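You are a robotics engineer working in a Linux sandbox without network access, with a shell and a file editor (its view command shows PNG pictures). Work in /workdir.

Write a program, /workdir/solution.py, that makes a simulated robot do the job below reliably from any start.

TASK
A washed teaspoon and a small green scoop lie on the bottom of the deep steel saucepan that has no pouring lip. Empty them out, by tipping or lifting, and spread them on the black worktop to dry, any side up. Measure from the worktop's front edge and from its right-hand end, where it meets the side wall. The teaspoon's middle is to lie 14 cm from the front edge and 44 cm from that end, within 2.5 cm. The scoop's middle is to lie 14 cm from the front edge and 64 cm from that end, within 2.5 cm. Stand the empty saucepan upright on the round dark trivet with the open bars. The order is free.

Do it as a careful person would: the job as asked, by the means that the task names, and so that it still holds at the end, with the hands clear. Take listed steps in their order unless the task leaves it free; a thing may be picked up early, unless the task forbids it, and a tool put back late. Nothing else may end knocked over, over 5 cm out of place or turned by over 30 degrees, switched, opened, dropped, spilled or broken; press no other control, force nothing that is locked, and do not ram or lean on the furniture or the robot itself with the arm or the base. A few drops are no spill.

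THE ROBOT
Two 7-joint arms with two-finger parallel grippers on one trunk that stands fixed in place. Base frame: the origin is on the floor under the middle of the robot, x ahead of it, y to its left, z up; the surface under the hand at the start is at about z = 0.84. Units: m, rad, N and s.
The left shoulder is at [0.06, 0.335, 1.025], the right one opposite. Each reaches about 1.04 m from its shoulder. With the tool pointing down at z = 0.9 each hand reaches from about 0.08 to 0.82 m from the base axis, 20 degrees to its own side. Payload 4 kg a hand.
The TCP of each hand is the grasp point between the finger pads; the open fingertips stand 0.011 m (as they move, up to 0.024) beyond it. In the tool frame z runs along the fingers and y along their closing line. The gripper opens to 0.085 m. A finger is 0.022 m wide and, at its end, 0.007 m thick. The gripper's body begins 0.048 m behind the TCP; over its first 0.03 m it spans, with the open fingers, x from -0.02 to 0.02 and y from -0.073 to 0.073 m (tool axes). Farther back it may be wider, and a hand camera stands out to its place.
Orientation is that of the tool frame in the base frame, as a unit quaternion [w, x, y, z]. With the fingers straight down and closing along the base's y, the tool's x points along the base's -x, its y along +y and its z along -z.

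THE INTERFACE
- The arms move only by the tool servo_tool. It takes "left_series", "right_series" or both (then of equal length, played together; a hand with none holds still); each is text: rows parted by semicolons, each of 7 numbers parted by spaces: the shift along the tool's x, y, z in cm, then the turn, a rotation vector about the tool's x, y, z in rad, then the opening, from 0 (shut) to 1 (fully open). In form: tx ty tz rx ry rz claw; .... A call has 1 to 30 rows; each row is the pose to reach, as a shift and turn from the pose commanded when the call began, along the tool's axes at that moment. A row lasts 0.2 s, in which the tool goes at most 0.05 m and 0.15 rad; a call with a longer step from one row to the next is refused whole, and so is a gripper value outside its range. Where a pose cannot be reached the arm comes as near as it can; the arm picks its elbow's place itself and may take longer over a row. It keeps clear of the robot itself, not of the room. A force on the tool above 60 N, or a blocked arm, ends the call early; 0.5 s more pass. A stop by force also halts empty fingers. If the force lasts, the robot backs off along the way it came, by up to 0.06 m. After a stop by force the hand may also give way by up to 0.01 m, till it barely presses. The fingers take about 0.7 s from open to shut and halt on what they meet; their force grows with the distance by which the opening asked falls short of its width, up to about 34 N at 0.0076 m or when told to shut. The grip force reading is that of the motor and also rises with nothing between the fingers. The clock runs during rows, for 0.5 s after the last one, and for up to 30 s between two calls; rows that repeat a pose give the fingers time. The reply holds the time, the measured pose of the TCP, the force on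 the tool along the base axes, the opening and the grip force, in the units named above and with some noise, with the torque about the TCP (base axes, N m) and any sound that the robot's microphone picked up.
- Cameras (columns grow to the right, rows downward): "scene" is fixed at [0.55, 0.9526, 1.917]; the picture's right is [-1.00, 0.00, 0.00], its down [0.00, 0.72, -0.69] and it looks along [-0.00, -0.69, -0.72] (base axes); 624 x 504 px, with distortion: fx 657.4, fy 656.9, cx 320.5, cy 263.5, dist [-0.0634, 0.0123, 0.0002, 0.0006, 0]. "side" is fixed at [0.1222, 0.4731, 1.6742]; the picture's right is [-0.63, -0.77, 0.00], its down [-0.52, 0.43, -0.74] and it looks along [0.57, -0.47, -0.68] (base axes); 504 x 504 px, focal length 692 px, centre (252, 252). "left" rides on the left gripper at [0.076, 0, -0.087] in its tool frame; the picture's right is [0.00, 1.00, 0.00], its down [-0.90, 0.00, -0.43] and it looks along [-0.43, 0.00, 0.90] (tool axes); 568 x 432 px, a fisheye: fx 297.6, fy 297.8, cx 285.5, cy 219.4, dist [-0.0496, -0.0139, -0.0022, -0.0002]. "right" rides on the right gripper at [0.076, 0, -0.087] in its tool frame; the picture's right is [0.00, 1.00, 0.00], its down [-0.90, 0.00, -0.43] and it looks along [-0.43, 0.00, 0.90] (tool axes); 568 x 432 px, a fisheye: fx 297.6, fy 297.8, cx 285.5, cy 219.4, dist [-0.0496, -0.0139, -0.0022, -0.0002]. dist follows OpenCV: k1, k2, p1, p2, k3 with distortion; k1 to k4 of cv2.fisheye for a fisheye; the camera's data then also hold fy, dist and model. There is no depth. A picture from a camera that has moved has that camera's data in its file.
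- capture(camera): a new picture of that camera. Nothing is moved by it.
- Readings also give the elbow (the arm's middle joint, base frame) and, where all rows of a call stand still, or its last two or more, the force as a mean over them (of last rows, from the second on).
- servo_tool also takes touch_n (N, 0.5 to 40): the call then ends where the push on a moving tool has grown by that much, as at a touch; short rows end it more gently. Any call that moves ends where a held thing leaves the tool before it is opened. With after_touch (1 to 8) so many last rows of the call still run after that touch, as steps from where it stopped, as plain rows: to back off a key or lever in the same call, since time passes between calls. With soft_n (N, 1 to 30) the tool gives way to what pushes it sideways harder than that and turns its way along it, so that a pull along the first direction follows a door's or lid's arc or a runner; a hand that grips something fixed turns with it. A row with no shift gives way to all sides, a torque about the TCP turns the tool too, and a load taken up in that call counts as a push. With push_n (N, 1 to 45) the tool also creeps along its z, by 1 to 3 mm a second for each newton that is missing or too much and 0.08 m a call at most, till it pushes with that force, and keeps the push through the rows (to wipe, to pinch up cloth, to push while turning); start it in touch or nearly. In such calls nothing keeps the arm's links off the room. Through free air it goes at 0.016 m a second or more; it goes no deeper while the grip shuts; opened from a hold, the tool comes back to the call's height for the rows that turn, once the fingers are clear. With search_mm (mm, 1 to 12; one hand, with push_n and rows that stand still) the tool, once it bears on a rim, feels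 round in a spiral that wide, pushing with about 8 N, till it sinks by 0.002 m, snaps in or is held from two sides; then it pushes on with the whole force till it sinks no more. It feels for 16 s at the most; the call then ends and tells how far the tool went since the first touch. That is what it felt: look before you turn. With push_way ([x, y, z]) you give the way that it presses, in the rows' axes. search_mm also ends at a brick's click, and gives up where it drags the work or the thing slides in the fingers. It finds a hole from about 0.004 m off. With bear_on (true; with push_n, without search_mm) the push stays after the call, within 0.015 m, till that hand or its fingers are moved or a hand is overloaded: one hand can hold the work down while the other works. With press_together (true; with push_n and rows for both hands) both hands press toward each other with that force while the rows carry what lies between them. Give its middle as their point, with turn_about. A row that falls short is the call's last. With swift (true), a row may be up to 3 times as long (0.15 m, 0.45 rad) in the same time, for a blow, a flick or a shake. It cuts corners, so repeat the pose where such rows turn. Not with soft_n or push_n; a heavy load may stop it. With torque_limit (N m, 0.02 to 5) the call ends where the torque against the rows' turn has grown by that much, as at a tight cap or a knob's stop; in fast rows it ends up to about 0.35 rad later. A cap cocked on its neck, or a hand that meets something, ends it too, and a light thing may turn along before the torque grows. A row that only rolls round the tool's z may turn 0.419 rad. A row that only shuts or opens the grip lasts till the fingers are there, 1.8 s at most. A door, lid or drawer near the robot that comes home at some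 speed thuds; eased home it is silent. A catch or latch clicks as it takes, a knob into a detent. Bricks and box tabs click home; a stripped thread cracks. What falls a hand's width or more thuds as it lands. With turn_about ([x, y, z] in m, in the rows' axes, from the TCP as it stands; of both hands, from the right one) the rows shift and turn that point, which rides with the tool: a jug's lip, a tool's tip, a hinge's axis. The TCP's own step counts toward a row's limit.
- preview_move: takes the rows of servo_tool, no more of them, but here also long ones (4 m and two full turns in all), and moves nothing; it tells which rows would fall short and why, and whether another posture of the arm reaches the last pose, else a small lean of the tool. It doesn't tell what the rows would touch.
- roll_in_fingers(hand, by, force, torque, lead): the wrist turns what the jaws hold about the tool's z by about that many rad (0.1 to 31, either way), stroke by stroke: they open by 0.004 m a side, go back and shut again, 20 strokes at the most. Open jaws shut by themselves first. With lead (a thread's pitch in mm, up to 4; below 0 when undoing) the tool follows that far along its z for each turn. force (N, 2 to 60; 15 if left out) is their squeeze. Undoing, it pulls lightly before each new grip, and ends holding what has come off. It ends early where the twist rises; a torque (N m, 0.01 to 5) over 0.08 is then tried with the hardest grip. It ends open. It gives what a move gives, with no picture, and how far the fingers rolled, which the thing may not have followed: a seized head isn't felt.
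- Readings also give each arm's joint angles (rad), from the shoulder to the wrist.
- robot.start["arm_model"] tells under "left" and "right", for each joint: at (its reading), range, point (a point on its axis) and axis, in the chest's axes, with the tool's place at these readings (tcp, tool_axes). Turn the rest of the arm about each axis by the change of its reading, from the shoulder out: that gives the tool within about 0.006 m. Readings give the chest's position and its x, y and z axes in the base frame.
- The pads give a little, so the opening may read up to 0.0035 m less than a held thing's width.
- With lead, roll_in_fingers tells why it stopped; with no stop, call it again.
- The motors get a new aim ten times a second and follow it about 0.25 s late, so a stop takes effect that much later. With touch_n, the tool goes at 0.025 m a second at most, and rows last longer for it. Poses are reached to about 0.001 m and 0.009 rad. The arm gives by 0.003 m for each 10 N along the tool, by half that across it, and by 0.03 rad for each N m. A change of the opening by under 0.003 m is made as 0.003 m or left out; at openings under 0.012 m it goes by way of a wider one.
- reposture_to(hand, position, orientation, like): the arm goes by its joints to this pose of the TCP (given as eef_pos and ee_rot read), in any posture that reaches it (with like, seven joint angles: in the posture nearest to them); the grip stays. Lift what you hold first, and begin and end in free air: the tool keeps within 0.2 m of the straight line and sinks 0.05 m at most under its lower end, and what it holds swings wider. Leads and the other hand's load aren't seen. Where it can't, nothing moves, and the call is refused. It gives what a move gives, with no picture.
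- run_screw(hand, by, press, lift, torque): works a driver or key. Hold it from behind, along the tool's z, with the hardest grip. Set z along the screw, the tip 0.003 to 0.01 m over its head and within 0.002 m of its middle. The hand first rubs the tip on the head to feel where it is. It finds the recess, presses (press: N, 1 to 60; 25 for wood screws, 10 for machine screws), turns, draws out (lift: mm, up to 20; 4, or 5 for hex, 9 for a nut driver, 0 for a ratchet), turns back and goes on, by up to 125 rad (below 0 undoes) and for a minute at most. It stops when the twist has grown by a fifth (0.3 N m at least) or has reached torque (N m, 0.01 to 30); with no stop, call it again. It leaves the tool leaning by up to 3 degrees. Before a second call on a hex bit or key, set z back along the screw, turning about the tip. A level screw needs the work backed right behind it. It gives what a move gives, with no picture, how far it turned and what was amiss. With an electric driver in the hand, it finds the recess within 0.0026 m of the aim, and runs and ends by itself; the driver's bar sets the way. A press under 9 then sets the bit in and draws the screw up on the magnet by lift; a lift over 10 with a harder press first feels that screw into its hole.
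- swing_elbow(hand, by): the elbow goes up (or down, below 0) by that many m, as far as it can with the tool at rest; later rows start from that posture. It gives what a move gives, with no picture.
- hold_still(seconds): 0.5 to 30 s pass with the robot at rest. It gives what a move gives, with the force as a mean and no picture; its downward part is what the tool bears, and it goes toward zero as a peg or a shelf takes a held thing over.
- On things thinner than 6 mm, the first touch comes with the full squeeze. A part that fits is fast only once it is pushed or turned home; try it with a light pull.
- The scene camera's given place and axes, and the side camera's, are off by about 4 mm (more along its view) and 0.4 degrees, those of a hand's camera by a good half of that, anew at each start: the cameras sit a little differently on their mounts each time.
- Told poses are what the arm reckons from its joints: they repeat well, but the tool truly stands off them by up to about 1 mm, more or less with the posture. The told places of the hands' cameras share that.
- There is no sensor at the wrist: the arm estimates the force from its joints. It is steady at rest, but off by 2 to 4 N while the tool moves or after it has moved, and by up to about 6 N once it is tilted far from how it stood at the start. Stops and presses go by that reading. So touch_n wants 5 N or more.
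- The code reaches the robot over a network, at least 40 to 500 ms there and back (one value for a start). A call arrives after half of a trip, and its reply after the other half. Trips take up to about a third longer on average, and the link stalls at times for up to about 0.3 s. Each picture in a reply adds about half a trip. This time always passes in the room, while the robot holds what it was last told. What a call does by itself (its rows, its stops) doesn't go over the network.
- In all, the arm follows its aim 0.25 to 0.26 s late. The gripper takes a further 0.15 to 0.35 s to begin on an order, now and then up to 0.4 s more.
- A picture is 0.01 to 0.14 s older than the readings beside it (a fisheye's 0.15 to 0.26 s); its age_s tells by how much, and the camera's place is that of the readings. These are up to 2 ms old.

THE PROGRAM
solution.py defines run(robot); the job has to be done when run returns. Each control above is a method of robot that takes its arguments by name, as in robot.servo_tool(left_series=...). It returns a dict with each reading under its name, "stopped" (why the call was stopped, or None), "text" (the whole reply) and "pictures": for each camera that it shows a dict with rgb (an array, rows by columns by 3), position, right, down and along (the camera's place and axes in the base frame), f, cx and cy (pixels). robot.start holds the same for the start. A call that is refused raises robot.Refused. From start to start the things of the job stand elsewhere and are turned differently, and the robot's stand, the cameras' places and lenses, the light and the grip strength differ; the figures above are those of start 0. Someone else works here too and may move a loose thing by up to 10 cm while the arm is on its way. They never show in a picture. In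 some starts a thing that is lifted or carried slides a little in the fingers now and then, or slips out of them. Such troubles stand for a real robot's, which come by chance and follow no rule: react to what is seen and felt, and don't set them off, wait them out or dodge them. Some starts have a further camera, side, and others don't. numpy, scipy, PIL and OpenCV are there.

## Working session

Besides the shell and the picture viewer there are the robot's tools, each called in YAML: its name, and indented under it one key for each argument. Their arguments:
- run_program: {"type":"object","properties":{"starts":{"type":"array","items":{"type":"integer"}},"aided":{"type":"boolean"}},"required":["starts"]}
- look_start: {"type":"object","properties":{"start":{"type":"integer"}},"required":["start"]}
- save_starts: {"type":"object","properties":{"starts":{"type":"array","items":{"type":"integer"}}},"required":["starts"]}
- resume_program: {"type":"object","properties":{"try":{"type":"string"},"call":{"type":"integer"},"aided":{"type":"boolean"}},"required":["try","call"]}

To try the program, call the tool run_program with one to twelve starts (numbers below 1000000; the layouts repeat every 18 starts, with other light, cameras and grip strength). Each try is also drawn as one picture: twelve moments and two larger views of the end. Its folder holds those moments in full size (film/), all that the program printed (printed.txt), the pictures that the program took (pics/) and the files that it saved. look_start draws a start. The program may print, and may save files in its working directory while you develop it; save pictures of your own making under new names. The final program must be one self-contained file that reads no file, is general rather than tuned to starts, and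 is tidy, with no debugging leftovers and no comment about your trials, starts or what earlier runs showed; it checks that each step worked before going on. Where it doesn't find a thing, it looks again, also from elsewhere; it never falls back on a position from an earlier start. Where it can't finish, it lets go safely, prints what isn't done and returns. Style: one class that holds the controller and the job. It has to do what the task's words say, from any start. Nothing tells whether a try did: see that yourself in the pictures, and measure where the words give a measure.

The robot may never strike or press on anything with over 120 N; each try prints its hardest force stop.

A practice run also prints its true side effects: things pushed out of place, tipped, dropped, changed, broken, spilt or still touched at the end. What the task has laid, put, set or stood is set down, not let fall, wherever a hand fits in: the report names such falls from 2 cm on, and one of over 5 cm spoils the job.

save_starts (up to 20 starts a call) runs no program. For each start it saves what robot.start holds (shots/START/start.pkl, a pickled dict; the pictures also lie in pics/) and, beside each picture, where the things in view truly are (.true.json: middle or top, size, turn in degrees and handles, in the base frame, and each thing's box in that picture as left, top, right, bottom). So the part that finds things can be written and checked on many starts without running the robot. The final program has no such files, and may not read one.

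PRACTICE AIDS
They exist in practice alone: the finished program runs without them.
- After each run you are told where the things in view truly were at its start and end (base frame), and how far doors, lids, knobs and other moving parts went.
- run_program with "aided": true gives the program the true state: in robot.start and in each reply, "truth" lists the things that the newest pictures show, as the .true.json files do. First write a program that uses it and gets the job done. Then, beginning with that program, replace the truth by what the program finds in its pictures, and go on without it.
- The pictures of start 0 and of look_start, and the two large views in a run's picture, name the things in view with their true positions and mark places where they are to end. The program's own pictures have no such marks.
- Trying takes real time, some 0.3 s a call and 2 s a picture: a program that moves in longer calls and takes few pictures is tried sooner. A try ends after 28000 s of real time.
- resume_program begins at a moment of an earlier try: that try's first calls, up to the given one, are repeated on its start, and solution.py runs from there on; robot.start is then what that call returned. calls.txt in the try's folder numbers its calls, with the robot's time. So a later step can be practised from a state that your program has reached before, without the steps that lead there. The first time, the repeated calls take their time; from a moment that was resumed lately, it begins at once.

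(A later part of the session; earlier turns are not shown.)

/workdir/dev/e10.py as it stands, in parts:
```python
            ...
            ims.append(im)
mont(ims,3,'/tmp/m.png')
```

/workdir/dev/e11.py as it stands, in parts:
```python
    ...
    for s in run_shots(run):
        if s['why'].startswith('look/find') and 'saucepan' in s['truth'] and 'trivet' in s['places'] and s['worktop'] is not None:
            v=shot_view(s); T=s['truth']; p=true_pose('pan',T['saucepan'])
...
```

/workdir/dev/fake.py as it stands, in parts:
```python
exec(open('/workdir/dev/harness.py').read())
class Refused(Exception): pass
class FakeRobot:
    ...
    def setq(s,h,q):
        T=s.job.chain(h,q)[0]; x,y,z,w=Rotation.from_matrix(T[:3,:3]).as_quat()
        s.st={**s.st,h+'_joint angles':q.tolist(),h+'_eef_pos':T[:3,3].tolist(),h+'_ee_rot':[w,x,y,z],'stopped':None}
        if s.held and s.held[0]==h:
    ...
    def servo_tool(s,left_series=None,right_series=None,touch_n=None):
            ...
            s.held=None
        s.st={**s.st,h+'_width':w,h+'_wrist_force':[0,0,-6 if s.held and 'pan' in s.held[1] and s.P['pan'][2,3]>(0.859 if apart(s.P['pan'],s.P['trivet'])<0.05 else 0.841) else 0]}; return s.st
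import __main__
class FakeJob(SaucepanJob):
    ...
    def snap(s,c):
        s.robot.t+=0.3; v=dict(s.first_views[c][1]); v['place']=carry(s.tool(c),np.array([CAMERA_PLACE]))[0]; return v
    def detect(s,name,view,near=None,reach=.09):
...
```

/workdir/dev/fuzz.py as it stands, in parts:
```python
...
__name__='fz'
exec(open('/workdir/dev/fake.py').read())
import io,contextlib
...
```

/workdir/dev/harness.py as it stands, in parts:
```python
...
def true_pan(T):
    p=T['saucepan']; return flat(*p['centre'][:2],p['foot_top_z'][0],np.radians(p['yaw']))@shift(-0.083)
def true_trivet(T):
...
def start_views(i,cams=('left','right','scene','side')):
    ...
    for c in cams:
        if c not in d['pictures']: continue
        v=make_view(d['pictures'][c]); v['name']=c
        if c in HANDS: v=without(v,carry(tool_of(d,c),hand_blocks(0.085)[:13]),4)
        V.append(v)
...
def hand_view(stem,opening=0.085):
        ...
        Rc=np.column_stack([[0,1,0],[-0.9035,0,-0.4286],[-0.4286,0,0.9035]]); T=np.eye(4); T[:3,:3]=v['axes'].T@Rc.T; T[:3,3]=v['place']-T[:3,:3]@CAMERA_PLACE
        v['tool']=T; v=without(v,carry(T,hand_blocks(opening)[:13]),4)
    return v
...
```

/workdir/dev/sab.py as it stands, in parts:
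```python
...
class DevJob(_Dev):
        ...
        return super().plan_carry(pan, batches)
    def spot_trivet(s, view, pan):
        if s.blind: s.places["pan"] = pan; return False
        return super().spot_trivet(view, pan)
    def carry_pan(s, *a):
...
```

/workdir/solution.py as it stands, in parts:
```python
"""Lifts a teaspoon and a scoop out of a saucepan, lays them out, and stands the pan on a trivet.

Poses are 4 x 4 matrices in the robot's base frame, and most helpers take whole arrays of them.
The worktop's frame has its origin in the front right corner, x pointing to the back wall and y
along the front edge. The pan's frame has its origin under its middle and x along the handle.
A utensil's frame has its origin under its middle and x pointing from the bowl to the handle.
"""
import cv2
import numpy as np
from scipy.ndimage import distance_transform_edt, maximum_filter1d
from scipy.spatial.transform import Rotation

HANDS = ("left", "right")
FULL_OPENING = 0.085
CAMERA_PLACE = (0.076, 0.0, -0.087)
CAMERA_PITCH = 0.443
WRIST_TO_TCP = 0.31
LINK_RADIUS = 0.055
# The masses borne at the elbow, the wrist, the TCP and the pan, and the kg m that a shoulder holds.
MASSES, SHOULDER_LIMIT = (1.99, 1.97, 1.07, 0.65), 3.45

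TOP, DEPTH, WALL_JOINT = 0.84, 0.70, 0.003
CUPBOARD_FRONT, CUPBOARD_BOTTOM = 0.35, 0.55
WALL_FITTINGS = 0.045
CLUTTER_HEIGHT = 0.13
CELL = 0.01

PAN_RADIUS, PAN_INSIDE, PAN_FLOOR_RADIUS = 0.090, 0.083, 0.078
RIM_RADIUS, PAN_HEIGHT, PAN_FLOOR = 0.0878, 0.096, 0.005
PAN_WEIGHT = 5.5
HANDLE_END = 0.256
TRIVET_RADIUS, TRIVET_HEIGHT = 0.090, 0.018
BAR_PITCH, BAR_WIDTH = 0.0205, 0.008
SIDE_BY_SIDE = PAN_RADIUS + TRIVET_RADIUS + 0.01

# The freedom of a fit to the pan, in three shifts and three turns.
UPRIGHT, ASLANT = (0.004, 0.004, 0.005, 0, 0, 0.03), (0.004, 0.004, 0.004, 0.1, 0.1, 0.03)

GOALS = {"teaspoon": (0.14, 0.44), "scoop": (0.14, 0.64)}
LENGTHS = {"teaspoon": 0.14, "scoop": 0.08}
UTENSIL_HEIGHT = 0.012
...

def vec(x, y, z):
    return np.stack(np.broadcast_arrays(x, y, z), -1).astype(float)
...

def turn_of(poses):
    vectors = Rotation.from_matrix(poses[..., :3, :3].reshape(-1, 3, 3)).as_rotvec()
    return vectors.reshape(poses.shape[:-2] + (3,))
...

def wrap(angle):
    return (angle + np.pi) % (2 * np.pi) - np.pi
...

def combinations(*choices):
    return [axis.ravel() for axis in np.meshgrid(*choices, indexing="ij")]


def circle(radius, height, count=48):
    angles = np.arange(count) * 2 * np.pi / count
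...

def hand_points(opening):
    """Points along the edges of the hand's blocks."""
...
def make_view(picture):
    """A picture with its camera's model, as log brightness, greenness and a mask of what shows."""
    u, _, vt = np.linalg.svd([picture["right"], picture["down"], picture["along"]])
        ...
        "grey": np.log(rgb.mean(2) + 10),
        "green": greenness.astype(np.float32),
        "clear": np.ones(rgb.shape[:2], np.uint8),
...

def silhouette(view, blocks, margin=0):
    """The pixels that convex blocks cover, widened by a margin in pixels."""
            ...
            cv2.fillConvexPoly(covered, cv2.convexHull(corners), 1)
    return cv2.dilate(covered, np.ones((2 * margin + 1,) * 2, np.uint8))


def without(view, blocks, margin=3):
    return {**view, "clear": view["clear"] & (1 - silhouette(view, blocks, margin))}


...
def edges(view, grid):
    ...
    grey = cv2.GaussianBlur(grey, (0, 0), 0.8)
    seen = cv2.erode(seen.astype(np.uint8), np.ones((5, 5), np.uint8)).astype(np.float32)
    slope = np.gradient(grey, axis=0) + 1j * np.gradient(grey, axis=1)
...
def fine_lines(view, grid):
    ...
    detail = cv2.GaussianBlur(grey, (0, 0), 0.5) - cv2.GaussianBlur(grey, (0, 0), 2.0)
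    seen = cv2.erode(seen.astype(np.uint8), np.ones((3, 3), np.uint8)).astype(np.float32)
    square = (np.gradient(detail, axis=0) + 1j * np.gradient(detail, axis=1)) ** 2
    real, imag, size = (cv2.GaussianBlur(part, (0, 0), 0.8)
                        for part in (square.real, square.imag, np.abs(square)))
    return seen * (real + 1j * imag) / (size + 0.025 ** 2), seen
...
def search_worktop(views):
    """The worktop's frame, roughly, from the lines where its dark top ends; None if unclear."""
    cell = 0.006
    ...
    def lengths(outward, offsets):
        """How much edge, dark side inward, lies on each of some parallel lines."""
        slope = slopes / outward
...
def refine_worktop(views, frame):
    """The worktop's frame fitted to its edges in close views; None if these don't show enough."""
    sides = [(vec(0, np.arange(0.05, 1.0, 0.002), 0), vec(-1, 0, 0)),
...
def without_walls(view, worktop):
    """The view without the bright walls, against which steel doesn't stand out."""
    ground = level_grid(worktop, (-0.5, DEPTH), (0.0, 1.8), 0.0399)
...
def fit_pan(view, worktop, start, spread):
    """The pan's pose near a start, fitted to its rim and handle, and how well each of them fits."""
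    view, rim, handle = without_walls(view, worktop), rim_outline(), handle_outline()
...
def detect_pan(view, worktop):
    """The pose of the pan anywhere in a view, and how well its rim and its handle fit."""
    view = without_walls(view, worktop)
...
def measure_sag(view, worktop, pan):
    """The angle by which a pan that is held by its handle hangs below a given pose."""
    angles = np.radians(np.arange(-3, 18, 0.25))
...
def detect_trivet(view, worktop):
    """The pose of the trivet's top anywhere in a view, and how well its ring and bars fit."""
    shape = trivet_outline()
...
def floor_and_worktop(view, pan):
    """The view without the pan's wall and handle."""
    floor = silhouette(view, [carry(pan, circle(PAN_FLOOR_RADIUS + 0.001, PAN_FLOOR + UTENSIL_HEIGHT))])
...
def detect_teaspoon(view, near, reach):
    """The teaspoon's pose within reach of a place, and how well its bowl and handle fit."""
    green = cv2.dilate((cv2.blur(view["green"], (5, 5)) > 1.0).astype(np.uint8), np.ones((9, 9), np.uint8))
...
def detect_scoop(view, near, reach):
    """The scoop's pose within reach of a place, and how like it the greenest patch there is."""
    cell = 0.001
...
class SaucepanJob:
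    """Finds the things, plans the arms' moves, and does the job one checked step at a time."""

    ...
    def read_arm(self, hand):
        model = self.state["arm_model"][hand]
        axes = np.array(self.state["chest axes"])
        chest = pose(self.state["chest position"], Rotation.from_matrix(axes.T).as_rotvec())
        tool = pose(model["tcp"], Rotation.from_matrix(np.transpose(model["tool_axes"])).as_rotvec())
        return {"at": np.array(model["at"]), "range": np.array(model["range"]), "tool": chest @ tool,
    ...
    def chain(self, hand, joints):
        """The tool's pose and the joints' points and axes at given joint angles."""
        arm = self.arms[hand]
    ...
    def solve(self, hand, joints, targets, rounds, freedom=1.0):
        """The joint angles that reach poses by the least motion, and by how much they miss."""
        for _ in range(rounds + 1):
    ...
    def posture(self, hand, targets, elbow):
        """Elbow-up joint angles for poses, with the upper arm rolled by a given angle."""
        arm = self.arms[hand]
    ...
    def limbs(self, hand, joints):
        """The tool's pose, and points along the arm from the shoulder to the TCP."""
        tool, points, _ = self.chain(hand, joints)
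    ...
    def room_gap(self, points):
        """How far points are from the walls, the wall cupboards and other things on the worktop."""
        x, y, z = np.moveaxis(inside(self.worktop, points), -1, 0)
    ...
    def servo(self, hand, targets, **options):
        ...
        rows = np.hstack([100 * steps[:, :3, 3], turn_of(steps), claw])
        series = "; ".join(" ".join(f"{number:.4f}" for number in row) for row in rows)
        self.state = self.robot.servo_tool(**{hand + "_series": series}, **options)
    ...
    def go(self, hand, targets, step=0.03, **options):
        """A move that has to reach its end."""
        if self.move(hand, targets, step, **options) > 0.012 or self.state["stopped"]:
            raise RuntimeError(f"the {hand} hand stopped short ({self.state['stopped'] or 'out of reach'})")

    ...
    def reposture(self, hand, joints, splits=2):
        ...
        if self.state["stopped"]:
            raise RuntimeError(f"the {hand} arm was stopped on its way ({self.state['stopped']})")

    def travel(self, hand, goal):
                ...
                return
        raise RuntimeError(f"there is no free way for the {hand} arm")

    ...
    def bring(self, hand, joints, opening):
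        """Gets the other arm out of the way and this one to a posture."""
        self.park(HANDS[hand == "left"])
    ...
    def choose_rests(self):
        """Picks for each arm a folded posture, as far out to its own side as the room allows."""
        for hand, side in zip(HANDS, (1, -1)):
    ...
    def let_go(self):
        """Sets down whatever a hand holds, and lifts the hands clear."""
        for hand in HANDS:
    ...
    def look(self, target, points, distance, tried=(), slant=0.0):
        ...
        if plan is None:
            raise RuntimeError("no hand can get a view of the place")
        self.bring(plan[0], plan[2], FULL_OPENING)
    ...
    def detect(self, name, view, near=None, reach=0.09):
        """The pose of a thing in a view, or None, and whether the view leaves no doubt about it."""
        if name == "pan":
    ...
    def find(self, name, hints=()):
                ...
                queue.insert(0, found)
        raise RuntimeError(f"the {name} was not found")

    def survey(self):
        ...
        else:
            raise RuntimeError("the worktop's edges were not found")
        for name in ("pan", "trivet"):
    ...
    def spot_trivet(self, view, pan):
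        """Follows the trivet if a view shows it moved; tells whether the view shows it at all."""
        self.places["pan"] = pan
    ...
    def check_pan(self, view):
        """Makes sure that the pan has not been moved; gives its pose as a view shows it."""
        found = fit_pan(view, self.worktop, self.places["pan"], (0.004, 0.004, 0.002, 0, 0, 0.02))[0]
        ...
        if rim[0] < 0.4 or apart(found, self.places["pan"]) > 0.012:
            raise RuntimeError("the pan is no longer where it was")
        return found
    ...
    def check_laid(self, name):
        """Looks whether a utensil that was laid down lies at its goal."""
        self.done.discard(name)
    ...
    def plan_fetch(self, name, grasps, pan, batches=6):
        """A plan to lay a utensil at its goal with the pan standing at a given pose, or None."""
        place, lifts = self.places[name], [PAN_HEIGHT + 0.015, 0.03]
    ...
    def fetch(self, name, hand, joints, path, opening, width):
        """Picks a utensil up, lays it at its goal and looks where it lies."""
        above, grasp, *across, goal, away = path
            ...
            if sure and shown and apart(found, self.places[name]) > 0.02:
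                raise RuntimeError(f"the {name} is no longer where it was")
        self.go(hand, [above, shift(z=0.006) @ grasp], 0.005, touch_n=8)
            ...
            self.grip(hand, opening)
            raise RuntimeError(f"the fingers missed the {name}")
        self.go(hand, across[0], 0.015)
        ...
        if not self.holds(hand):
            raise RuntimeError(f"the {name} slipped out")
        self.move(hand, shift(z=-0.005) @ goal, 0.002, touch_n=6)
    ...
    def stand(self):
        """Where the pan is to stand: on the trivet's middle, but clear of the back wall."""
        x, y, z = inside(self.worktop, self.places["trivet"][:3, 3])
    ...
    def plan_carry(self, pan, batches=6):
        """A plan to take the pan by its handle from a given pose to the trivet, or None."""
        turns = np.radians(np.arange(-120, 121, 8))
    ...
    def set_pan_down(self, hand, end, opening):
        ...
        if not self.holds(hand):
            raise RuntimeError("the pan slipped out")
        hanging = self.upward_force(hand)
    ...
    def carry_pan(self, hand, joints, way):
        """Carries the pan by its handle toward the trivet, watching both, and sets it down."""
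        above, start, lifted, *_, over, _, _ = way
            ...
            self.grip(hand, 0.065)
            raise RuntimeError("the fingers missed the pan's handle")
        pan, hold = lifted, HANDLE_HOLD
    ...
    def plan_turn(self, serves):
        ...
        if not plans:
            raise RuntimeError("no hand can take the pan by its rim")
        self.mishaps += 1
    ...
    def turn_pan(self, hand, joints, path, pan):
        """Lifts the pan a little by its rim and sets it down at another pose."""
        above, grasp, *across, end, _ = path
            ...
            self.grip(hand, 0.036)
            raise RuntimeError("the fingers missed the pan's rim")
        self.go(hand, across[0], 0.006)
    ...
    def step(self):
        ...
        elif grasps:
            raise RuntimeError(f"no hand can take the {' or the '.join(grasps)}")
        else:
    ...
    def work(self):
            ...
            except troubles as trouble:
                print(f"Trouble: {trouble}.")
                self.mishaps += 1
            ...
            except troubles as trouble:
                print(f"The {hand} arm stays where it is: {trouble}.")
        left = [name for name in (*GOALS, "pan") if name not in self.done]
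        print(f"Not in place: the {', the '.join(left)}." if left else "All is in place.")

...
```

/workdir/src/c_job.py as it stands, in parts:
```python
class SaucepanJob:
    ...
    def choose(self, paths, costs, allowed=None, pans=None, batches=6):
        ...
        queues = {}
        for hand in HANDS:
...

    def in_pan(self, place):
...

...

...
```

run_program:
  starts: [15,17]
  aided: true

```text
start 15: the program ran to its end; ended at 473 s after 201 calls; force stops 0; side effects: scoop was dropped, not set down; picture: runs/021_start15/film.png
truly, at the start (base frame, m): teaspoon middle [0.71, 0.15, 0.852], turned -90.0 degrees; black stone worktop top [0.69, 0.4, 0.84], turned -90.0 degrees; measuring scoop middle [0.66, 0.176, 0.854], turned -90.0 degrees; saucepan middle [0.773, 0.15, 0.889], turned 0.0 degrees; trivet middle [0.672, -0.129, 0.849], turned 83.0 degrees; kettle plug middle [0.476, -0.457, 1.028], turned 180.0 degrees; dish cloth middle [0.453, -0.338, 0.843], its own corners [[0.369, -0.248, 0.843], [0.363, -0.417, 0.843], [0.532, -0.424, 0.844], [0.537, -0.255, 0.843]], 100% lying open; side wall socket switch middle [0.522, -0.467, 1.04], turned to 0.0 degrees (shut 0.0, open 10.0); jar lid middle [0.645, 0.408, 0.943], turned -90.0 degrees; kettle base middle [0.62, -0.365, 0.852], turned -28.0 degrees; milk powder jar middle [0.645, 0.408, 0.894], turned -90.0 degrees; kettle cord middle [0.634, -0.459, 0.864]
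truly, at the end (base frame, m): teaspoon middle [0.488, -0.057, 0.847], turned -98.0 degrees; black stone worktop top [0.69, 0.4, 0.84], turned -90.0 degrees; measuring scoop middle [0.486, 0.147, 0.849], turned 111.0 degrees; saucepan middle [0.596, -0.103, 0.907], turned 161.0 degrees; trivet middle [0.672, -0.129, 0.849], turned 83.0 degrees; kettle plug middle [0.476, -0.457, 1.028], turned 180.0 degrees; side wall socket switch middle [0.522, -0.467, 1.04], turned to 0.0 degrees (shut 0.0, open 10.0); dish cloth middle [0.453, -0.338, 0.843], its own corners [[0.369, -0.248, 0.843], [0.363, -0.417, 0.843], [0.532, -0.424, 0.844], [0.537, -0.255, 0.843]], 100% lying open; jar lid middle [0.645, 0.408, 0.943], turned -90.0 degrees; kettle base middle [0.62, -0.365, 0.852], turned -28.0 degrees; kettle cord middle [0.634, -0.459, 0.864]; milk powder jar middle [0.645, 0.408, 0.894], turned -90.0 degrees
truly, parts that move: side wall socket switch turns from 0 (shut) to 10 (open) degrees: 0 at the start, 0 to 0 on the way, 0 at the end; top drawer slides from 0 (shut) to 567 (open) mm: 0 at the start, 0 to 0 on the way, 0 at the end; left food cupboard door turns from 0 (shut) to 108 (open) degrees: 0 at the start, 0 to 0 on the way, 0 at the end
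Trouble: sabotage drop.
Trouble: sabotage drop.
Trouble: sabotage drop.
Trouble: sabotage drop.
All is in place.

start 17: the program ran to its end; ended at 439 s after 190 calls; force stops 0; side effects: none; picture: runs/021_start17/film.png
truly, at the start (base frame, m): teaspoon middle [0.71, 0.15, 0.852], turned -90.0 degrees; black stone worktop top [0.69, 0.4, 0.84], turned -90.0 degrees; measuring scoop middle [0.66, 0.176, 0.854], turned -90.0 degrees; saucepan middle [0.773, 0.15, 0.889], turned 0.0 degrees; trivet middle [0.909, -0.187, 0.849], turned 102.0 degrees; kettle plug middle [0.476, -0.457, 1.028], turned 180.0 degrees; dish cloth middle [0.453, -0.338, 0.843], its own corners [[0.369, -0.248, 0.843], [0.363, -0.417, 0.843], [0.532, -0.424, 0.844], [0.537, -0.255, 0.843]], 100% lying open; side wall socket switch middle [0.522, -0.467, 1.04], turned to 0.0 degrees (shut 0.0, open 10.0)
truly, at the end (base frame, m): teaspoon middle [0.492, -0.053, 0.848], turned -91.0 degrees; black stone worktop top [0.69, 0.4, 0.84], turned -90.0 degrees; measuring scoop middle [0.494, 0.146, 0.849], turned 169.0 degrees; saucepan middle [0.829, -0.173, 0.907], turned 169.0 degrees; trivet middle [0.909, -0.187, 0.849], turned 102.0 degrees; kettle plug middle [0.476, -0.457, 1.028], turned 180.0 degrees; side wall socket switch middle [0.522, -0.467, 1.04], turned to 0.0 degrees (shut 0.0, open 10.0); dish cloth middle [0.453, -0.338, 0.843], its own corners [[0.369, -0.248, 0.843], [0.363, -0.417, 0.843], [0.532, -0.424, 0.844], [0.537, -0.255, 0.843]], 100% lying open; jar lid middle [0.645, 0.408, 0.943], turned -90.0 degrees; kettle base middle [0.62, -0.365, 0.852], turned -28.0 degrees; kettle cord middle [0.634, -0.459, 0.864]; milk powder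 jar middle [0.645, 0.408, 0.894], turned -90.0 degrees
truly, parts that move: side wall socket switch turns from 0 (shut) to 10 (open) degrees: 0 at the start, 0 to 0 on the way, 0 at the end; top drawer slides from 0 (shut) to 567 (open) mm: 0 at the start, 0 to 0 on the way, 0 at the end; second drawer slides from 0 (shut) to 567 (open) mm: 0 at the start, 0 to 0 on the way, 0 at the end; left food cupboard door turns from 0 (shut) to 108 (open) degrees: 0 at the start, 0 to 0 on the way, 0 at the end
Trouble: sabotage drop.
Trouble: sabotage drop.
Trouble: sabotage drop.
Trouble: sabotage drop.
All is in place.
```

```bash
cd /workdir && for s in 15 17; do echo "== $s"; python3 dev/lg.py 021_start$s | sed -E 's/sag [^;]*; //g; s/tr #[0-9]+ [^;]*; //g; s/PAN [^;]*; //g' | grep -v SABO | cut -c1-250; done; cat > dev/e14.py <<'EOF'
exec(open('/workdir/dev/harness.py').read())
ims=[]
for run in ('021_start15','021_start17'):
  for s in run_shots(run):
    if s['why']=='look/find':
        v=shot_view(s)
        for n in GOALS:
            t=s['truth'].get(TRUE_NAMES[n])
            if t and np.linalg.norm((v['place']-t['centre'])[:2])<0.045 and t['foot_top_z'][0]<0.842:
                c=project(v,np.array([t['centre']]))[0][0].astype(int); im=gam(v['rgb'])[max(c[1]-90,0):c[1]+90,max(c[0]-90,0):c[0]+90].copy()
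                cv2.putText(im,f"{run[-2:]}#{s['n']} t{t['tilt']}",(2,12),0,0.45,(0,255,255)); ims.append(im)
mont(ims,8,'/tmp/m.png')
EOF
python3 dev/e14.py
```

```text
== 15
pan #7 [-1 -2 10 -0]; ring #7 0.18 [-51 403]; ring #9 0.25 [-40 94]; ring #7 0.18 [-51 403]; ring #11 0.30 [-80 120]; ring #7 0.18 [-51 403]; ring #15 0.18 [-109 424]; sp #7 [-2 -1 0 0]; sc #7 [-2 0 0 -0]; > #15 fetch teaspoon/l tilt8 ln6 o25 w7 gap1
LET GO sabotage drop
pan #38 [0 -4 -1 -1]; sp #38 -; sp #40 [5 -10 16 -3]; sp #42 [-5 -5 16 0]; sc #38 [-4 0 0 -0]; > #42 fetch teaspoon/l tilt0 ln0 o25 w7 gap42
LET GO sabotage drop
pan #59 [-2 -4 0 -0]; sp #59 -; sp #61 [-3 2 3 0]; sc #59 [-5 1 0 0]; > #61 fetch teaspoon/l tilt0 ln0 o25 w7 gap73
sp #76 [-4 2 4 -3]; pan #78 [-1 -4 -1 -0]; sc #78 [-4 1 0 0]; > #78 fetch scoop/l tilt12 ln12 o46 w28 gap8
LET GO sabotage drop
pan #96 [0 -4 -1 -1]; sc #96 -; sc #98 -; sc #101 -; sc #105 [1 0 0 -4]; > #105 fetch scoop/r tilt0 ln0 o46 w28 gap77
LET GO sabotage drop
pan #123 [2 -2 -2 -1]; sc #123 -; sc #125 [6 -1 0 -1]; sc #127 [6 0 0 -0]; > #127 fetch scoop/l tilt6 ln0 o46 w28 gap12
sc #142 [4 -2 0 -2]; pan #144 [3 -1 -1 -0]; > #148 turn/l at-110 tilt0 by-147 to[0.693 0.149]
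ck #154 0.91 5; ck #156 0.77 9; pan #167 [2 4 -1 0]; > #167 carry/l by-48
ck #172 0.97 3; ck #174 0.94 2; pan #194 [-1 4 -1 -0]; ring #194 0.28 [-88 87]; ring #196 0.83 [-3 -4]; sp #198 [-1 3 4 -3]; sc #200 [2 -3 0 -1]; 
== 17
pan #10 [-2 -1 0 -0]; sp #10 [-1 4 0 3]; sc #10 [-2 2 0 -0]; > #10 fetch teaspoon/l tilt6 ln-6 o25 w7 gap13
LET GO sabotage drop
pan #28 [-2 -2 0 -1]; sp #28 -; sp #30 [0 -9 3 -3]; sp #32 [-2 2 3 -0]; sc #28 [-2 2 0 -0]; > #32 fetch teaspoon/l tilt6 ln0 o25 w7 gap51
LET GO sabotage drop
pan #49 [-2 -1 1 -0]; sp #49 -; sp #51 [0 1 3 -0]; sc #49 [-1 2 0 -0]; > #51 fetch teaspoon/l tilt6 ln0 o25 w7 gap92
sp #66 [-2 3 3 0]; pan #68 [-2 -2 0 -0]; sc #68 [-2 2 0 -0]; > #68 fetch scoop/l tilt12 ln12 o46 w28 gap7
LET GO sabotage drop
pan #86 [-1 -2 0 -1]; sc #86 -; sc #88 -; sc #92 [0 -11 0 -6]; sc #94 [1 -2 0 1]; > #94 fetch scoop/l tilt13 ln-6 o46 w28 gap17
LET GO sabotage drop
pan #111 [0 -2 0 -0]; sc #111 -; sc #113 [3 0 0 0]; > #113 fetch scoop/l tilt6 ln0 o46 w28 gap29
sc #128 [2 -1 0 -0]; pan #130 [1 -2 0 -0]; > #130 turn/l at-150 tilt0 by-147 to[0.691 0.148]
ck #133 0.98 3; ck #135 0.94 3; pan #147 [2 0 0 0]; > #152 carry/r by-40
ck #155 0.97 3; ck #157 0.93 3; pan #183 [2 3 2 -1]; ring #183 0.20 [-141 -128]; ring #185 0.86 [-3 -2]; sp #187 [-1 -1 3 -3]; sc #189 [1 -2 0 -1]; 
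```

View /tmp/m.png

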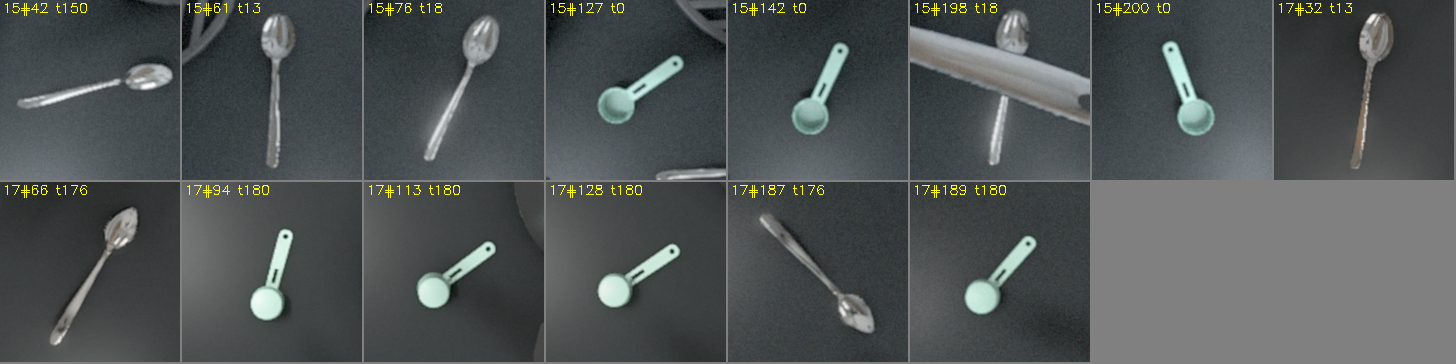

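```bash
cd /workdir && python3 -c "import black" 2>&1; python3 -c "import pyflakes" 2>&1; python3 -c "import pycodestyle" 2>&1; cat > /tmp/ed1.py <<'EOF'
exec(open('/workdir/dev/ed.py').read())
between_(C,'        floor = self.places["pan"][2, 3] + PAN_FLOOR if','    def find(self','''        detector = detect_teaspoon if name == "teaspoon" else detect_scoop
        found, score = detector(view, flat(*near[:2, 3], self.floor_under(near)), reach)
        found[2, 3] = self.floor_under(found)
        return (found if score > 0.35 else None), score > 0.45

    def in_pan(self, place):
        return apart(place, self.places["pan"]) < PAN_INSIDE

    def floor_under(self, place):
        if self.in_pan(place):
            return self.places["pan"][2, 3] + PAN_FLOOR
        return TOP + TRIVET_HEIGHT * (apart(place, self.places["trivet"]) < TRIVET_RADIUS)

''')
sub(C,'''        plan = self.choose(paths, 0.3 * np.abs(turns[free]), pans=ways[free], batches=batches)
''','''        goals = np.array([self.goal(name)[:3, 3] for name in GOALS])
        overhang = np.array([(0.07 - pan_gap(end, goals).min()).clip(0) for end in ends])
        costs = 0.3 * np.abs(turns) + 10 * overhang
        plan = self.choose(paths, costs[free], pans=ways[free], batches=batches)
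''')
sub(C,'self.go(hand, shift(z=0.02) @ self.tool(hand) @ flat(0, 0, 0, roll))','self.go(hand, self.tool(hand) @ flat(0, 0, 0, roll))')
sub(C,'troubles = (RuntimeError, self.robot.Refused)','troubles = (RuntimeError, ValueError, self.robot.Refused)')
sub(C,'''        for hand in HANDS:
            try:
                self.park(hand)''','''        for hand in HANDS if self.worktop is not None else ():
            try:
                self.park(hand)''')
EOF
python3 /tmp/ed1.py; cat src/[a-y]_*.py | awk 'length>100' | wc -l; awk 'length>100 {print FILENAME":"FNR": "$0}' src/a_head.py src/b_see.py
```

```text
Traceback (most recent call last):
  File "<string>", line 1, in <module>
    import black
ModuleNotFoundError: No module named 'black'
Traceback (most recent call last):
  File "<string>", line 1, in <module>
    import pyflakes
ModuleNotFoundError: No module named 'pyflakes'
Traceback (most recent call last):
  File "<string>", line 1, in <module>
    import pycodestyle
ModuleNotFoundError: No module named 'pycodestyle'
66
src/a_head.py:75:     """The tool pointing down with its camera toward the heading, tilted that way, leant sideways."""
src/a_head.py:201:     """The poses in which a pan with its rim at a given place rests by the trivet, on it or aslant."""
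src/a_head.py:214:     """How far points are from the pan and the room under it; from its wall, if they reach within."""
src/a_head.py:331:     """The slope of brightness over a grid, as complex numbers up to size 1, and where it is known."""
src/a_head.py:373:     return (np.tanh((inner - outer) / 0.4) * seen).sum(-1) / np.maximum(seen.sum(-1), least * len(points))
src/b_see.py:39:     """The points of a line at which a view shows the worktop's colour end, and how far out it does."""
src/b_see.py:80:         scores = np.min([match_map(field, seen, shape, heading, cell, order) for shape in shapes], 0)
src/b_see.py:104:     return found[0], outline_fit(view, rim, found, 0.002)[0], outline_fit(view, handle, found, 0.004)[0]
src/b_see.py:112:         _, rim = best_match(view, worktop @ shift(z=height + PAN_HEIGHT), [rim_outline()], [0.0], 0.004)
src/b_see.py:139:     """The pose of the trivet's top where its ring shows from under the pan, and how well it fits."""
src/b_see.py:141:     body = np.vstack([circle(PAN_RADIUS + 0.005, PAN_HEIGHT), circle(PAN_FLOOR_RADIUS - 0.004, 0.0)])
src/b_see.py:142:     view = without(without_walls(view, worktop), [carry(pan, block) for block in (body, pan_blocks()[1])], 1)
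src/b_see.py:152:     floor = silhouette(view, [carry(pan, circle(PAN_FLOOR_RADIUS + 0.001, PAN_FLOOR + UTENSIL_HEIGHT))])
src/b_see.py:160:     green = cv2.dilate((cv2.blur(view["green"], (5, 5)) > 1.0).astype(np.uint8), np.ones((9, 9), np.uint8))
src/b_see.py:176:     count, labels = cv2.connectedComponents(cv2.morphologyEx(mask, cv2.MORPH_CLOSE, np.ones((7, 7), np.uint8)))
src/b_see.py:191:     """For a grid over the worktop, the distance to the nearest place where something else stands."""
src/b_see.py:196:         grey, seen = sample(without(view, [carry(pan, block) for block in pan_blocks()], 8), "grey", grid)
src/b_see.py:202:     taken = cv2.morphologyEx((covered & ~bare).astype(np.uint8), cv2.MORPH_OPEN, np.ones((3, 3), np.uint8))
```

```bash
cd /workdir && (OMP_NUM_THREADS=1 python3 dev/fake.py 0 1 2 3 4 5 6 7 8 > /tmp/f1.txt 2>&1 &) ; OMP_NUM_THREADS=1 python3 dev/fake.py 9 10 11 12 13 14 15 16 17 > /tmp/f2.txt 2>&1; sleep 8; cat /tmp/f1.txt /tmp/f2.txt | grep -v "All is" | cut -c1-220
```

```text
0 T181 cpu5 teaspoon/l tilt6 ln-6 o25 w7 gap12 | scoop/l tilt12 ln12 o46 w28 gap7 | turn/l at-170 tilt12 by-147 sh[0. 0.] | carry/r by-16
1 T181 cpu5 teaspoon/l tilt12 ln-12 o25 w7 gap11 | turn/l at-130 tilt0 by-133 sh[0. 0.] | scoop/l tilt19 ln-18 o46 w28 gap14 | carry/r by-32
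2 T189 cpu6 teaspoon/l tilt13 ln-12 o25 w7 gap12 | turn/l at-150 tilt0 by-133 sh[-0.04  0.  ] | scoop/l tilt19 ln-18 o46 w28 gap14 | carry/r by-40
3 T186 cpu6 teaspoon/l tilt6 ln-6 o25 w7 gap12 | turn/l at-170 tilt12 by-147 sh[0. 0.] | scoop/l tilt19 ln-18 o46 w28 gap14 | carry/r by-24
4 T184 cpu6 teaspoon/l tilt13 ln-12 o25 w7 gap12 | turn/l at-150 tilt0 by-133 sh[-0.04  0.  ] | scoop/l tilt19 ln-18 o46 w28 gap14 | carry/l by-48
5 T182 cpu5 teaspoon/l tilt13 ln-12 o25 w7 gap12 | turn/l at-170 tilt12 by-133 sh[0. 0.] | scoop/l tilt19 ln-18 o46 w28 gap14 | carry/r by-8
6 T184 cpu5 teaspoon/l tilt12 ln-12 o25 w7 gap11 | turn/l at-130 tilt0 by-133 sh[0. 0.] | scoop/l tilt19 ln-18 o46 w28 gap14 | carry/r by-24
7 T179 cpu5 teaspoon/l tilt13 ln-12 o25 w7 gap12 | turn/l at-170 tilt12 by-133 sh[0. 0.] | scoop/l tilt19 ln-18 o46 w28 gap14 | carry/l by-80
8 T186 cpu5 teaspoon/l tilt12 ln-12 o25 w7 gap11 | turn/l at-170 tilt12 by-133 sh[0. 0.] | scoop/l tilt19 ln-18 o46 w28 gap14 | carry/r by-24
9 T178 cpu5 teaspoon/l tilt6 ln-6 o25 w7 gap12 | scoop/l tilt12 ln12 o46 w28 gap7 | turn/l at-170 tilt12 by-147 sh[0. 0.] | carry/r by-32
10 T186 cpu4 teaspoon/l tilt6 ln-6 o25 w7 gap12 | scoop/l tilt12 ln12 o46 w28 gap7 | turn/l at-170 tilt12 by-147 sh[0. 0.] | carry/r by-32
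11 T179 cpu5 teaspoon/l tilt6 ln-6 o25 w7 gap12 | scoop/l tilt12 ln12 o46 w28 gap7 | turn/l at-170 tilt12 by-147 sh[0. 0.] | carry/r by-24
12 T184 cpu5 teaspoon/l tilt12 ln-12 o25 w7 gap11 | turn/l at-130 tilt0 by-133 sh[0. 0.] | scoop/l tilt19 ln-18 o46 w28 gap14 | carry/r by-16
13 T190 cpu5 teaspoon/r tilt8 ln6 o25 w7 gap13 | scoop/r tilt27 ln-11 o30 w12 gap11 | turn/l at170 tilt0 by-133 sh[0. 0.] | carry/l by-56
14 T186 cpu5 teaspoon/l tilt13 ln-12 o25 w7 gap12 | turn/l at-170 tilt12 by-133 sh[0. 0.] | scoop/l tilt19 ln-18 o46 w28 gap14 | carry/r by-16
15 T184 cpu5 teaspoon/l tilt6 ln-6 o25 w7 gap12 | scoop/l tilt12 ln12 o46 w28 gap7 | turn/l at-170 tilt12 by-147 sh[0. 0.] | carry/l by-32
16 T187 cpu5 teaspoon/r tilt6 ln6 o25 w7 gap12 | scoop/r tilt22 ln-11 o30 w12 gap11 | turn/r at-50 tilt0 by-147 sh[0. 0.] | carry/r by-24
17 T184 cpu5 teaspoon/l tilt6 ln-6 o25 w7 gap12 | scoop/l tilt12 ln12 o46 w28 gap7 | turn/l at-170 tilt12 by-147 sh[0. 0.] | carry/r by-32
```

```bash
cd /workdir && cp -r src /tmp/src_before_tidy && cat > /tmp/ed1.py <<'EOF'
exec(open('/workdir/dev/ed.py').read())
sub(A,'"""The tool pointing down with its camera toward the heading, tilted that way, leant sideways."""','"""The tool pointing down, its camera toward the heading, tilted that way and leant aside."""')
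sub(A,'"""The poses in which a pan with its rim at a given place rests by the trivet, on it or aslant."""','"""The ways a pan with its rim at a given place can rest: by the trivet, on it or aslant."""')
sub(A,'"""How far points are from the pan and the room under it; from its wall, if they reach within."""','"""How far points are from the pan and the room under it, or from its wall if within it."""')
sub(A,'"""The slope of brightness over a grid, as complex numbers up to size 1, and where it is known."""','"""The slope of brightness over a grid, as complex numbers up to size 1, and where it shows."""')
sub(A,'''    return (np.tanh((inner - outer) / 0.4) * seen).sum(-1) / np.maximum(seen.sum(-1), least * len(points))''','''    steps = np.tanh((inner - outer) / 0.4) * seen
    return steps.sum(-1) / np.maximum(seen.sum(-1), least * len(points))''')
sub(A,'''def silhouette(view''','''def square(size):
    return np.ones((size, size), np.uint8)


def silhouette(view''')
sub(A,'np.ones((2 * margin + 1,) * 2, np.uint8)','square(2 * margin + 1)')
sub(A,'np.uint8), np.ones((5, 5), np.uint8))','np.uint8), square(5))')
sub(A,'np.uint8), np.ones((3, 3), np.uint8))','np.uint8), square(3))')
sub(A,'''    square = (np.gradient(detail, axis=0) + 1j * np.gradient(detail, axis=1)) ** 2''','''    doubled = (np.gradient(detail, axis=0) + 1j * np.gradient(detail, axis=1)) ** 2''')
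sub(A,'(square.real, square.imag, np.abs(square))','(doubled.real, doubled.imag, np.abs(doubled))')
sub(A,'''def without(view, blocks, margin=3):
    return {**view, "clear": view["clear"] & (1 - silhouette(view, blocks, margin))}
''','''def without(view, frame, blocks, margin):
    """The view without what some blocks, given in a frame, hide of it."""
    hidden = silhouette(view, [carry(frame, block) for block in blocks], margin)
    return {**view, "clear": view["clear"] & (1 - hidden)}
''')
sub(A,'''def turn_of(poses):''','''def turn_of(poses):
    """The rotation vectors of poses."""''')
sub(A,'''def combinations(*choices):''','''def combinations(*choices):
    """Every combination of some choices, as one flat array for each of them."""''')
sub(A,'''def circle(radius''','''def degrees(first, last, step):
    """Evenly spaced angles, given in degrees, in radians."""
    return np.radians(np.arange(first, last + step / 2, step))


def circle(radius''')
sub(A,'''def hand_points(opening):''','''def hand_points(opening):''')
sub(A,'''        "green": greenness''','''        "green": greenness''')
sub(A,'"""A picture with its camera\'s model, as log brightness, greenness and a mask of what shows."""','"""A picture as colour, log brightness, greenness and a mask, with its camera\'s model."""')
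EOF
python3 /tmp/ed1.py
cat > src/b_see.py <<'EOF'


def search_worktop(views):
    """The worktop's frame, roughly, from the lines where its dark top ends; None if unclear."""
    cell = 0.006
    grid = level_grid(flat(0, 0, TOP), (-0.6, 1.5), (-1.5, 1.5), cell)
    spots, slopes = [], []
    for view in views:
        field, _ = edges(view, grid)
        grey, seen = sample(view, "grey", grid)
        darkest = cv2.erode(cv2.blur(grey, (3, 3)), square(5))
        if seen.any():
            keep = (np.abs(field) > 0.3) & (darkest < np.percentile(grey[seen], 25) + 0.4)
            spots += list(grid[keep] @ (1, 1j, 0))
            slopes += list(field[keep])
    spots, slopes = np.array(spots), np.array(slopes)

    def lengths(outward, offsets):
        """How much edge, dark side inward, lies on each of some parallel lines."""
        slope = slopes / outward
        keep = slope.real > 3 * np.abs(slope.imag)
        bins = np.append(offsets, offsets[-1] + cell) - cell / 2
        votes = np.histogram((spots[keep] / outward).real, bins, weights=slope.real[keep])[0]
        return cell * np.convolve(votes, (0.25, 0.5, 0.25), "same")

    fronts, ends = np.arange(0.12, 0.7, cell), np.arange(0.15, 1.3, cell)
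    fits = []
    for heading in degrees(-80, 80, 1):
        inward = np.exp(1j * heading)
        front, end = lengths(-inward, -fronts[::-1])[::-1], lengths(-1j * inward, ends)
        both = front + lengths(inward, fronts + DEPTH)
        fits.append((both.max() + end.max(), min(front[both.argmax()], end.max()),
                     heading, fronts[both.argmax()], ends[end.argmax()]))
    _, shortest, heading, front, end = max(fits)
    return flat(0, 0, TOP, heading) @ shift(front, -end) if shortest > 0.3 else None


def edge_offsets(view, frame, line, outward):
    """The points of a line at which the worktop's colour is seen to end, and how far out."""
    across = np.arange(-0.03, 0.03, 0.001)
    colour, seen = sample(view, "colour", carry(frame, line[:, None] + across[:, None] * outward))
    shown = seen.all(1) & (np.linalg.norm(carry(frame, line) - view["place"], axis=1) < 0.6)
    # From outside, the slab's face shows, and its lower edge is not the one to measure from.
    if not shown.any() or inside(frame, view["place"]) @ outward > -0.02:
        return line[:0], across[:0]
    top, top_seen = sample(view, "colour", level_grid(frame, (0, 0.45), (0, 1.0), 0.01))
    colour = cv2.blur(colour, (1, 11))
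    inner, steps = colour[:, :-7], np.linalg.norm(colour[:, 7:] - colour[:, 3:-4], axis=-1)
    shade = np.log(inner / np.median(top[top_seen], axis=0))
    stone = (np.abs(shade.mean(-1)) < 0.8) & (shade.std(-1) < 0.07)
    steps *= stone & (steps > 0.2 * inner.mean(-1)) & (steps == maximum_filter1d(steps, 7, axis=1))
    shown &= steps.any(1)
    return line[shown], across[5 + steps[shown].argmax(1)]


def refine_worktop(views, frame):
    """The worktop's frame fitted to its edges in close views; None if these don't show enough."""
    sides = [(vec(0, np.arange(0.05, 1.0, 0.002), 0), vec(-1, 0, 0)),
             (vec(np.arange(0.04, DEPTH - 0.04, 0.002), WALL_JOINT, 0), vec(0, -1, 0))]
    rows = [(*outward[:2], np.cross(point, outward)[2], offset) for line, outward in sides
            for view in views for point, offset in zip(*edge_offsets(view, frame, line, outward))]
    terms, offsets = np.split(np.reshape(rows, (-1, 4)), [3], axis=1)
    fit = np.zeros((3, 1))
    for scale in (0.02, 0.01, 0.007, 0.005, 0.005, 0.005):
        weights = 1 / (1 + ((terms @ fit - offsets) / scale) ** 2)
        fit = np.linalg.lstsq(terms * weights, offsets * weights, rcond=None)[0]
    front, end, lever = terms[np.abs(terms @ fit - offsets)[:, 0] < 0.005].T
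    by_goals = np.abs(lever - np.mean([y for _, y in GOALS.values()])) < 0.2
    if min(np.count_nonzero(front[by_goals]), np.count_nonzero(end)) < 50:
        return None
    return frame @ flat(fit[0, 0], fit[1, 0], 0, fit[2, 0])


def best_match(view, frame, shapes, headings, cell, reach=((0, DEPTH), (0, 1.3)), order=1):
    """The best pose in a level plane for a shape of one or more outlines, and its score."""
    grid = level_grid(frame, *reach, cell)
    field, seen = (edges if order == 1 else fine_lines)(view, grid)
    best, best_score = frame, -1.0
    for heading in headings:
        maps = [match_map(field, seen, shape, heading, cell, order) for shape in shapes]
        scores = np.min(maps, axis=0)
        spot = np.unravel_index(scores.argmax(), scores.shape)
        if scores[spot] > best_score:
            best, best_score = flat(*grid[spot], heading_of(frame) + heading), scores[spot]
    return best, best_score


def without_walls(view, worktop):
    """The view without the bright walls, against which steel doesn't stand out."""
    ground = level_grid(worktop, (-0.5, DEPTH), (0.0, 1.8), 0.0399)
    return {**view, "clear": view["clear"] & silhouette(view, [ground])}


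def fit_pan(view, worktop, start, spread):
    """The pan's pose near a start, fitted to its rim and handle, and how well each of them fits."""
    view, rim, handle = without_walls(view, worktop), rim_outline(), handle_outline()
    to_foot = shift(z=-PAN_HEIGHT)
    found = start @ shift(z=PAN_HEIGHT)
    for width, share in ((0.004, 1.0), (0.0015, 0.3)):
        def score(rims):
            return (outline_fit(view, rim, rims @ to_foot, width)
                    + 0.3 * outline_fit(view, handle, rims @ to_foot, 2 * width))
        found = polish(score, found, share * np.array(spread))
    found = found @ to_foot
    return (found, outline_fit(view, rim, found[None], 0.002)[0],
            outline_fit(view, handle, found[None], 0.004)[0])


def detect_pan(view, worktop):
    """The pose of the pan anywhere in a view, and how well its rim and its handle fit."""
    view = without_walls(view, worktop)
    fits = []
    for height in (PAN_HEIGHT, PAN_HEIGHT + TRIVET_HEIGHT):
        rim, _ = best_match(view, worktop @ shift(z=height), [rim_outline()], [0.0], 0.004)
        poses = rim @ flat(0, 0, -PAN_HEIGHT, degrees(0, 358.5, 1.5))
        start = poses[outline_fit(view, handle_outline(), poses, 0.005).argmax()]
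        fits.append(fit_pan(view, worktop, start, UPRIGHT))
    level = max(fits, key=lambda fit: fit[1])
    tilted = fit_pan(view, worktop, level[0], ASLANT)
    return tilted if sum(tilted[1:]) > sum(level[1:]) + 0.1 else level


def measure_sag(view, worktop, pan):
    """The angle by which a pan that is held by its handle hangs below a given pose."""
    angles = degrees(-3, 18, 0.25)
    scores = outline_fit(without_walls(view, worktop), rim_outline(), pan @ sagging(angles), 0.003)
    return angles[scores.argmax()]


def detect_trivet(view, worktop):
    """The pose of the trivet's top anywhere in a view, and how well its ring and bars fit."""
    shape = trivet_outline()
    top = worktop @ shift(z=TRIVET_HEIGHT)
    found, _ = best_match(view, top, [shape], degrees(0, 175, 5), 0.003)
    found = polish(lambda poses: outline_fit(view, shape, poses, 0.003), found,
                   (0.002, 0.002, 0, 0, 0, 0.04), 6)
    return found, outline_fit(view, shape, found[None], 0.003)[0]


def detect_ring(view, worktop, pan):
    """The pose of the trivet's top if its ring shows from under the pan, and how well it fits."""
    pan = fit_pan(view, worktop, pan, ASLANT)[0]
    body = np.vstack([circle(PAN_RADIUS + 0.005, PAN_HEIGHT), circle(PAN_FLOOR_RADIUS - 0.004, 0)])
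    view = without(without_walls(view, worktop), pan, [body, pan_blocks()[1]], 1)
    offsets = np.arange(-SIDE_BY_SIDE, SIDE_BY_SIDE, 0.003)
    poses = flat(*combinations(pan[0, 3] + offsets, pan[1, 3] + offsets), TOP + TRIVET_HEIGHT)
    scores = outline_fit(view, outline(circle(TRIVET_RADIUS, -0.003, 72)), poses, 0.0035)
    return poses[scores.argmax()], scores.max()


def floor_and_worktop(view, pan):
    """The view without the pan's wall and handle."""
    floor = circle(PAN_FLOOR_RADIUS + 0.001, PAN_FLOOR + UTENSIL_HEIGHT)
    within = view["clear"].copy()
    for ring in (floor, circle(PAN_INSIDE, PAN_HEIGHT)):
        within &= silhouette(view, [carry(pan, ring)])
    return {**view, "clear": without(view, pan, pan_blocks(), 5)["clear"] | within}


def detect_teaspoon(view, near, reach):
    """The teaspoon's pose within reach of a place, and how well its bowl and handle fit."""
    green = cv2.dilate((cv2.blur(view["green"], (5, 5)) > 1.0).astype(np.uint8), square(9))
    view = {**view, "clear": view["clear"] & (1 - green)}
    window = ((-reach - 0.07, reach + 0.07),) * 2
    found, score = best_match(view, near @ shift(z=UTENSIL_HEIGHT), spoon_outlines(),
                              degrees(0, 357, 3), 0.0015, window, order=2)
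    return found @ shift(z=-UTENSIL_HEIGHT), score


def detect_scoop(view, near, reach):
    """The scoop's pose within reach of a place, and how like it the greenest patch there is."""
    cell, window = 0.001, (-reach - 0.04, reach + 0.04)
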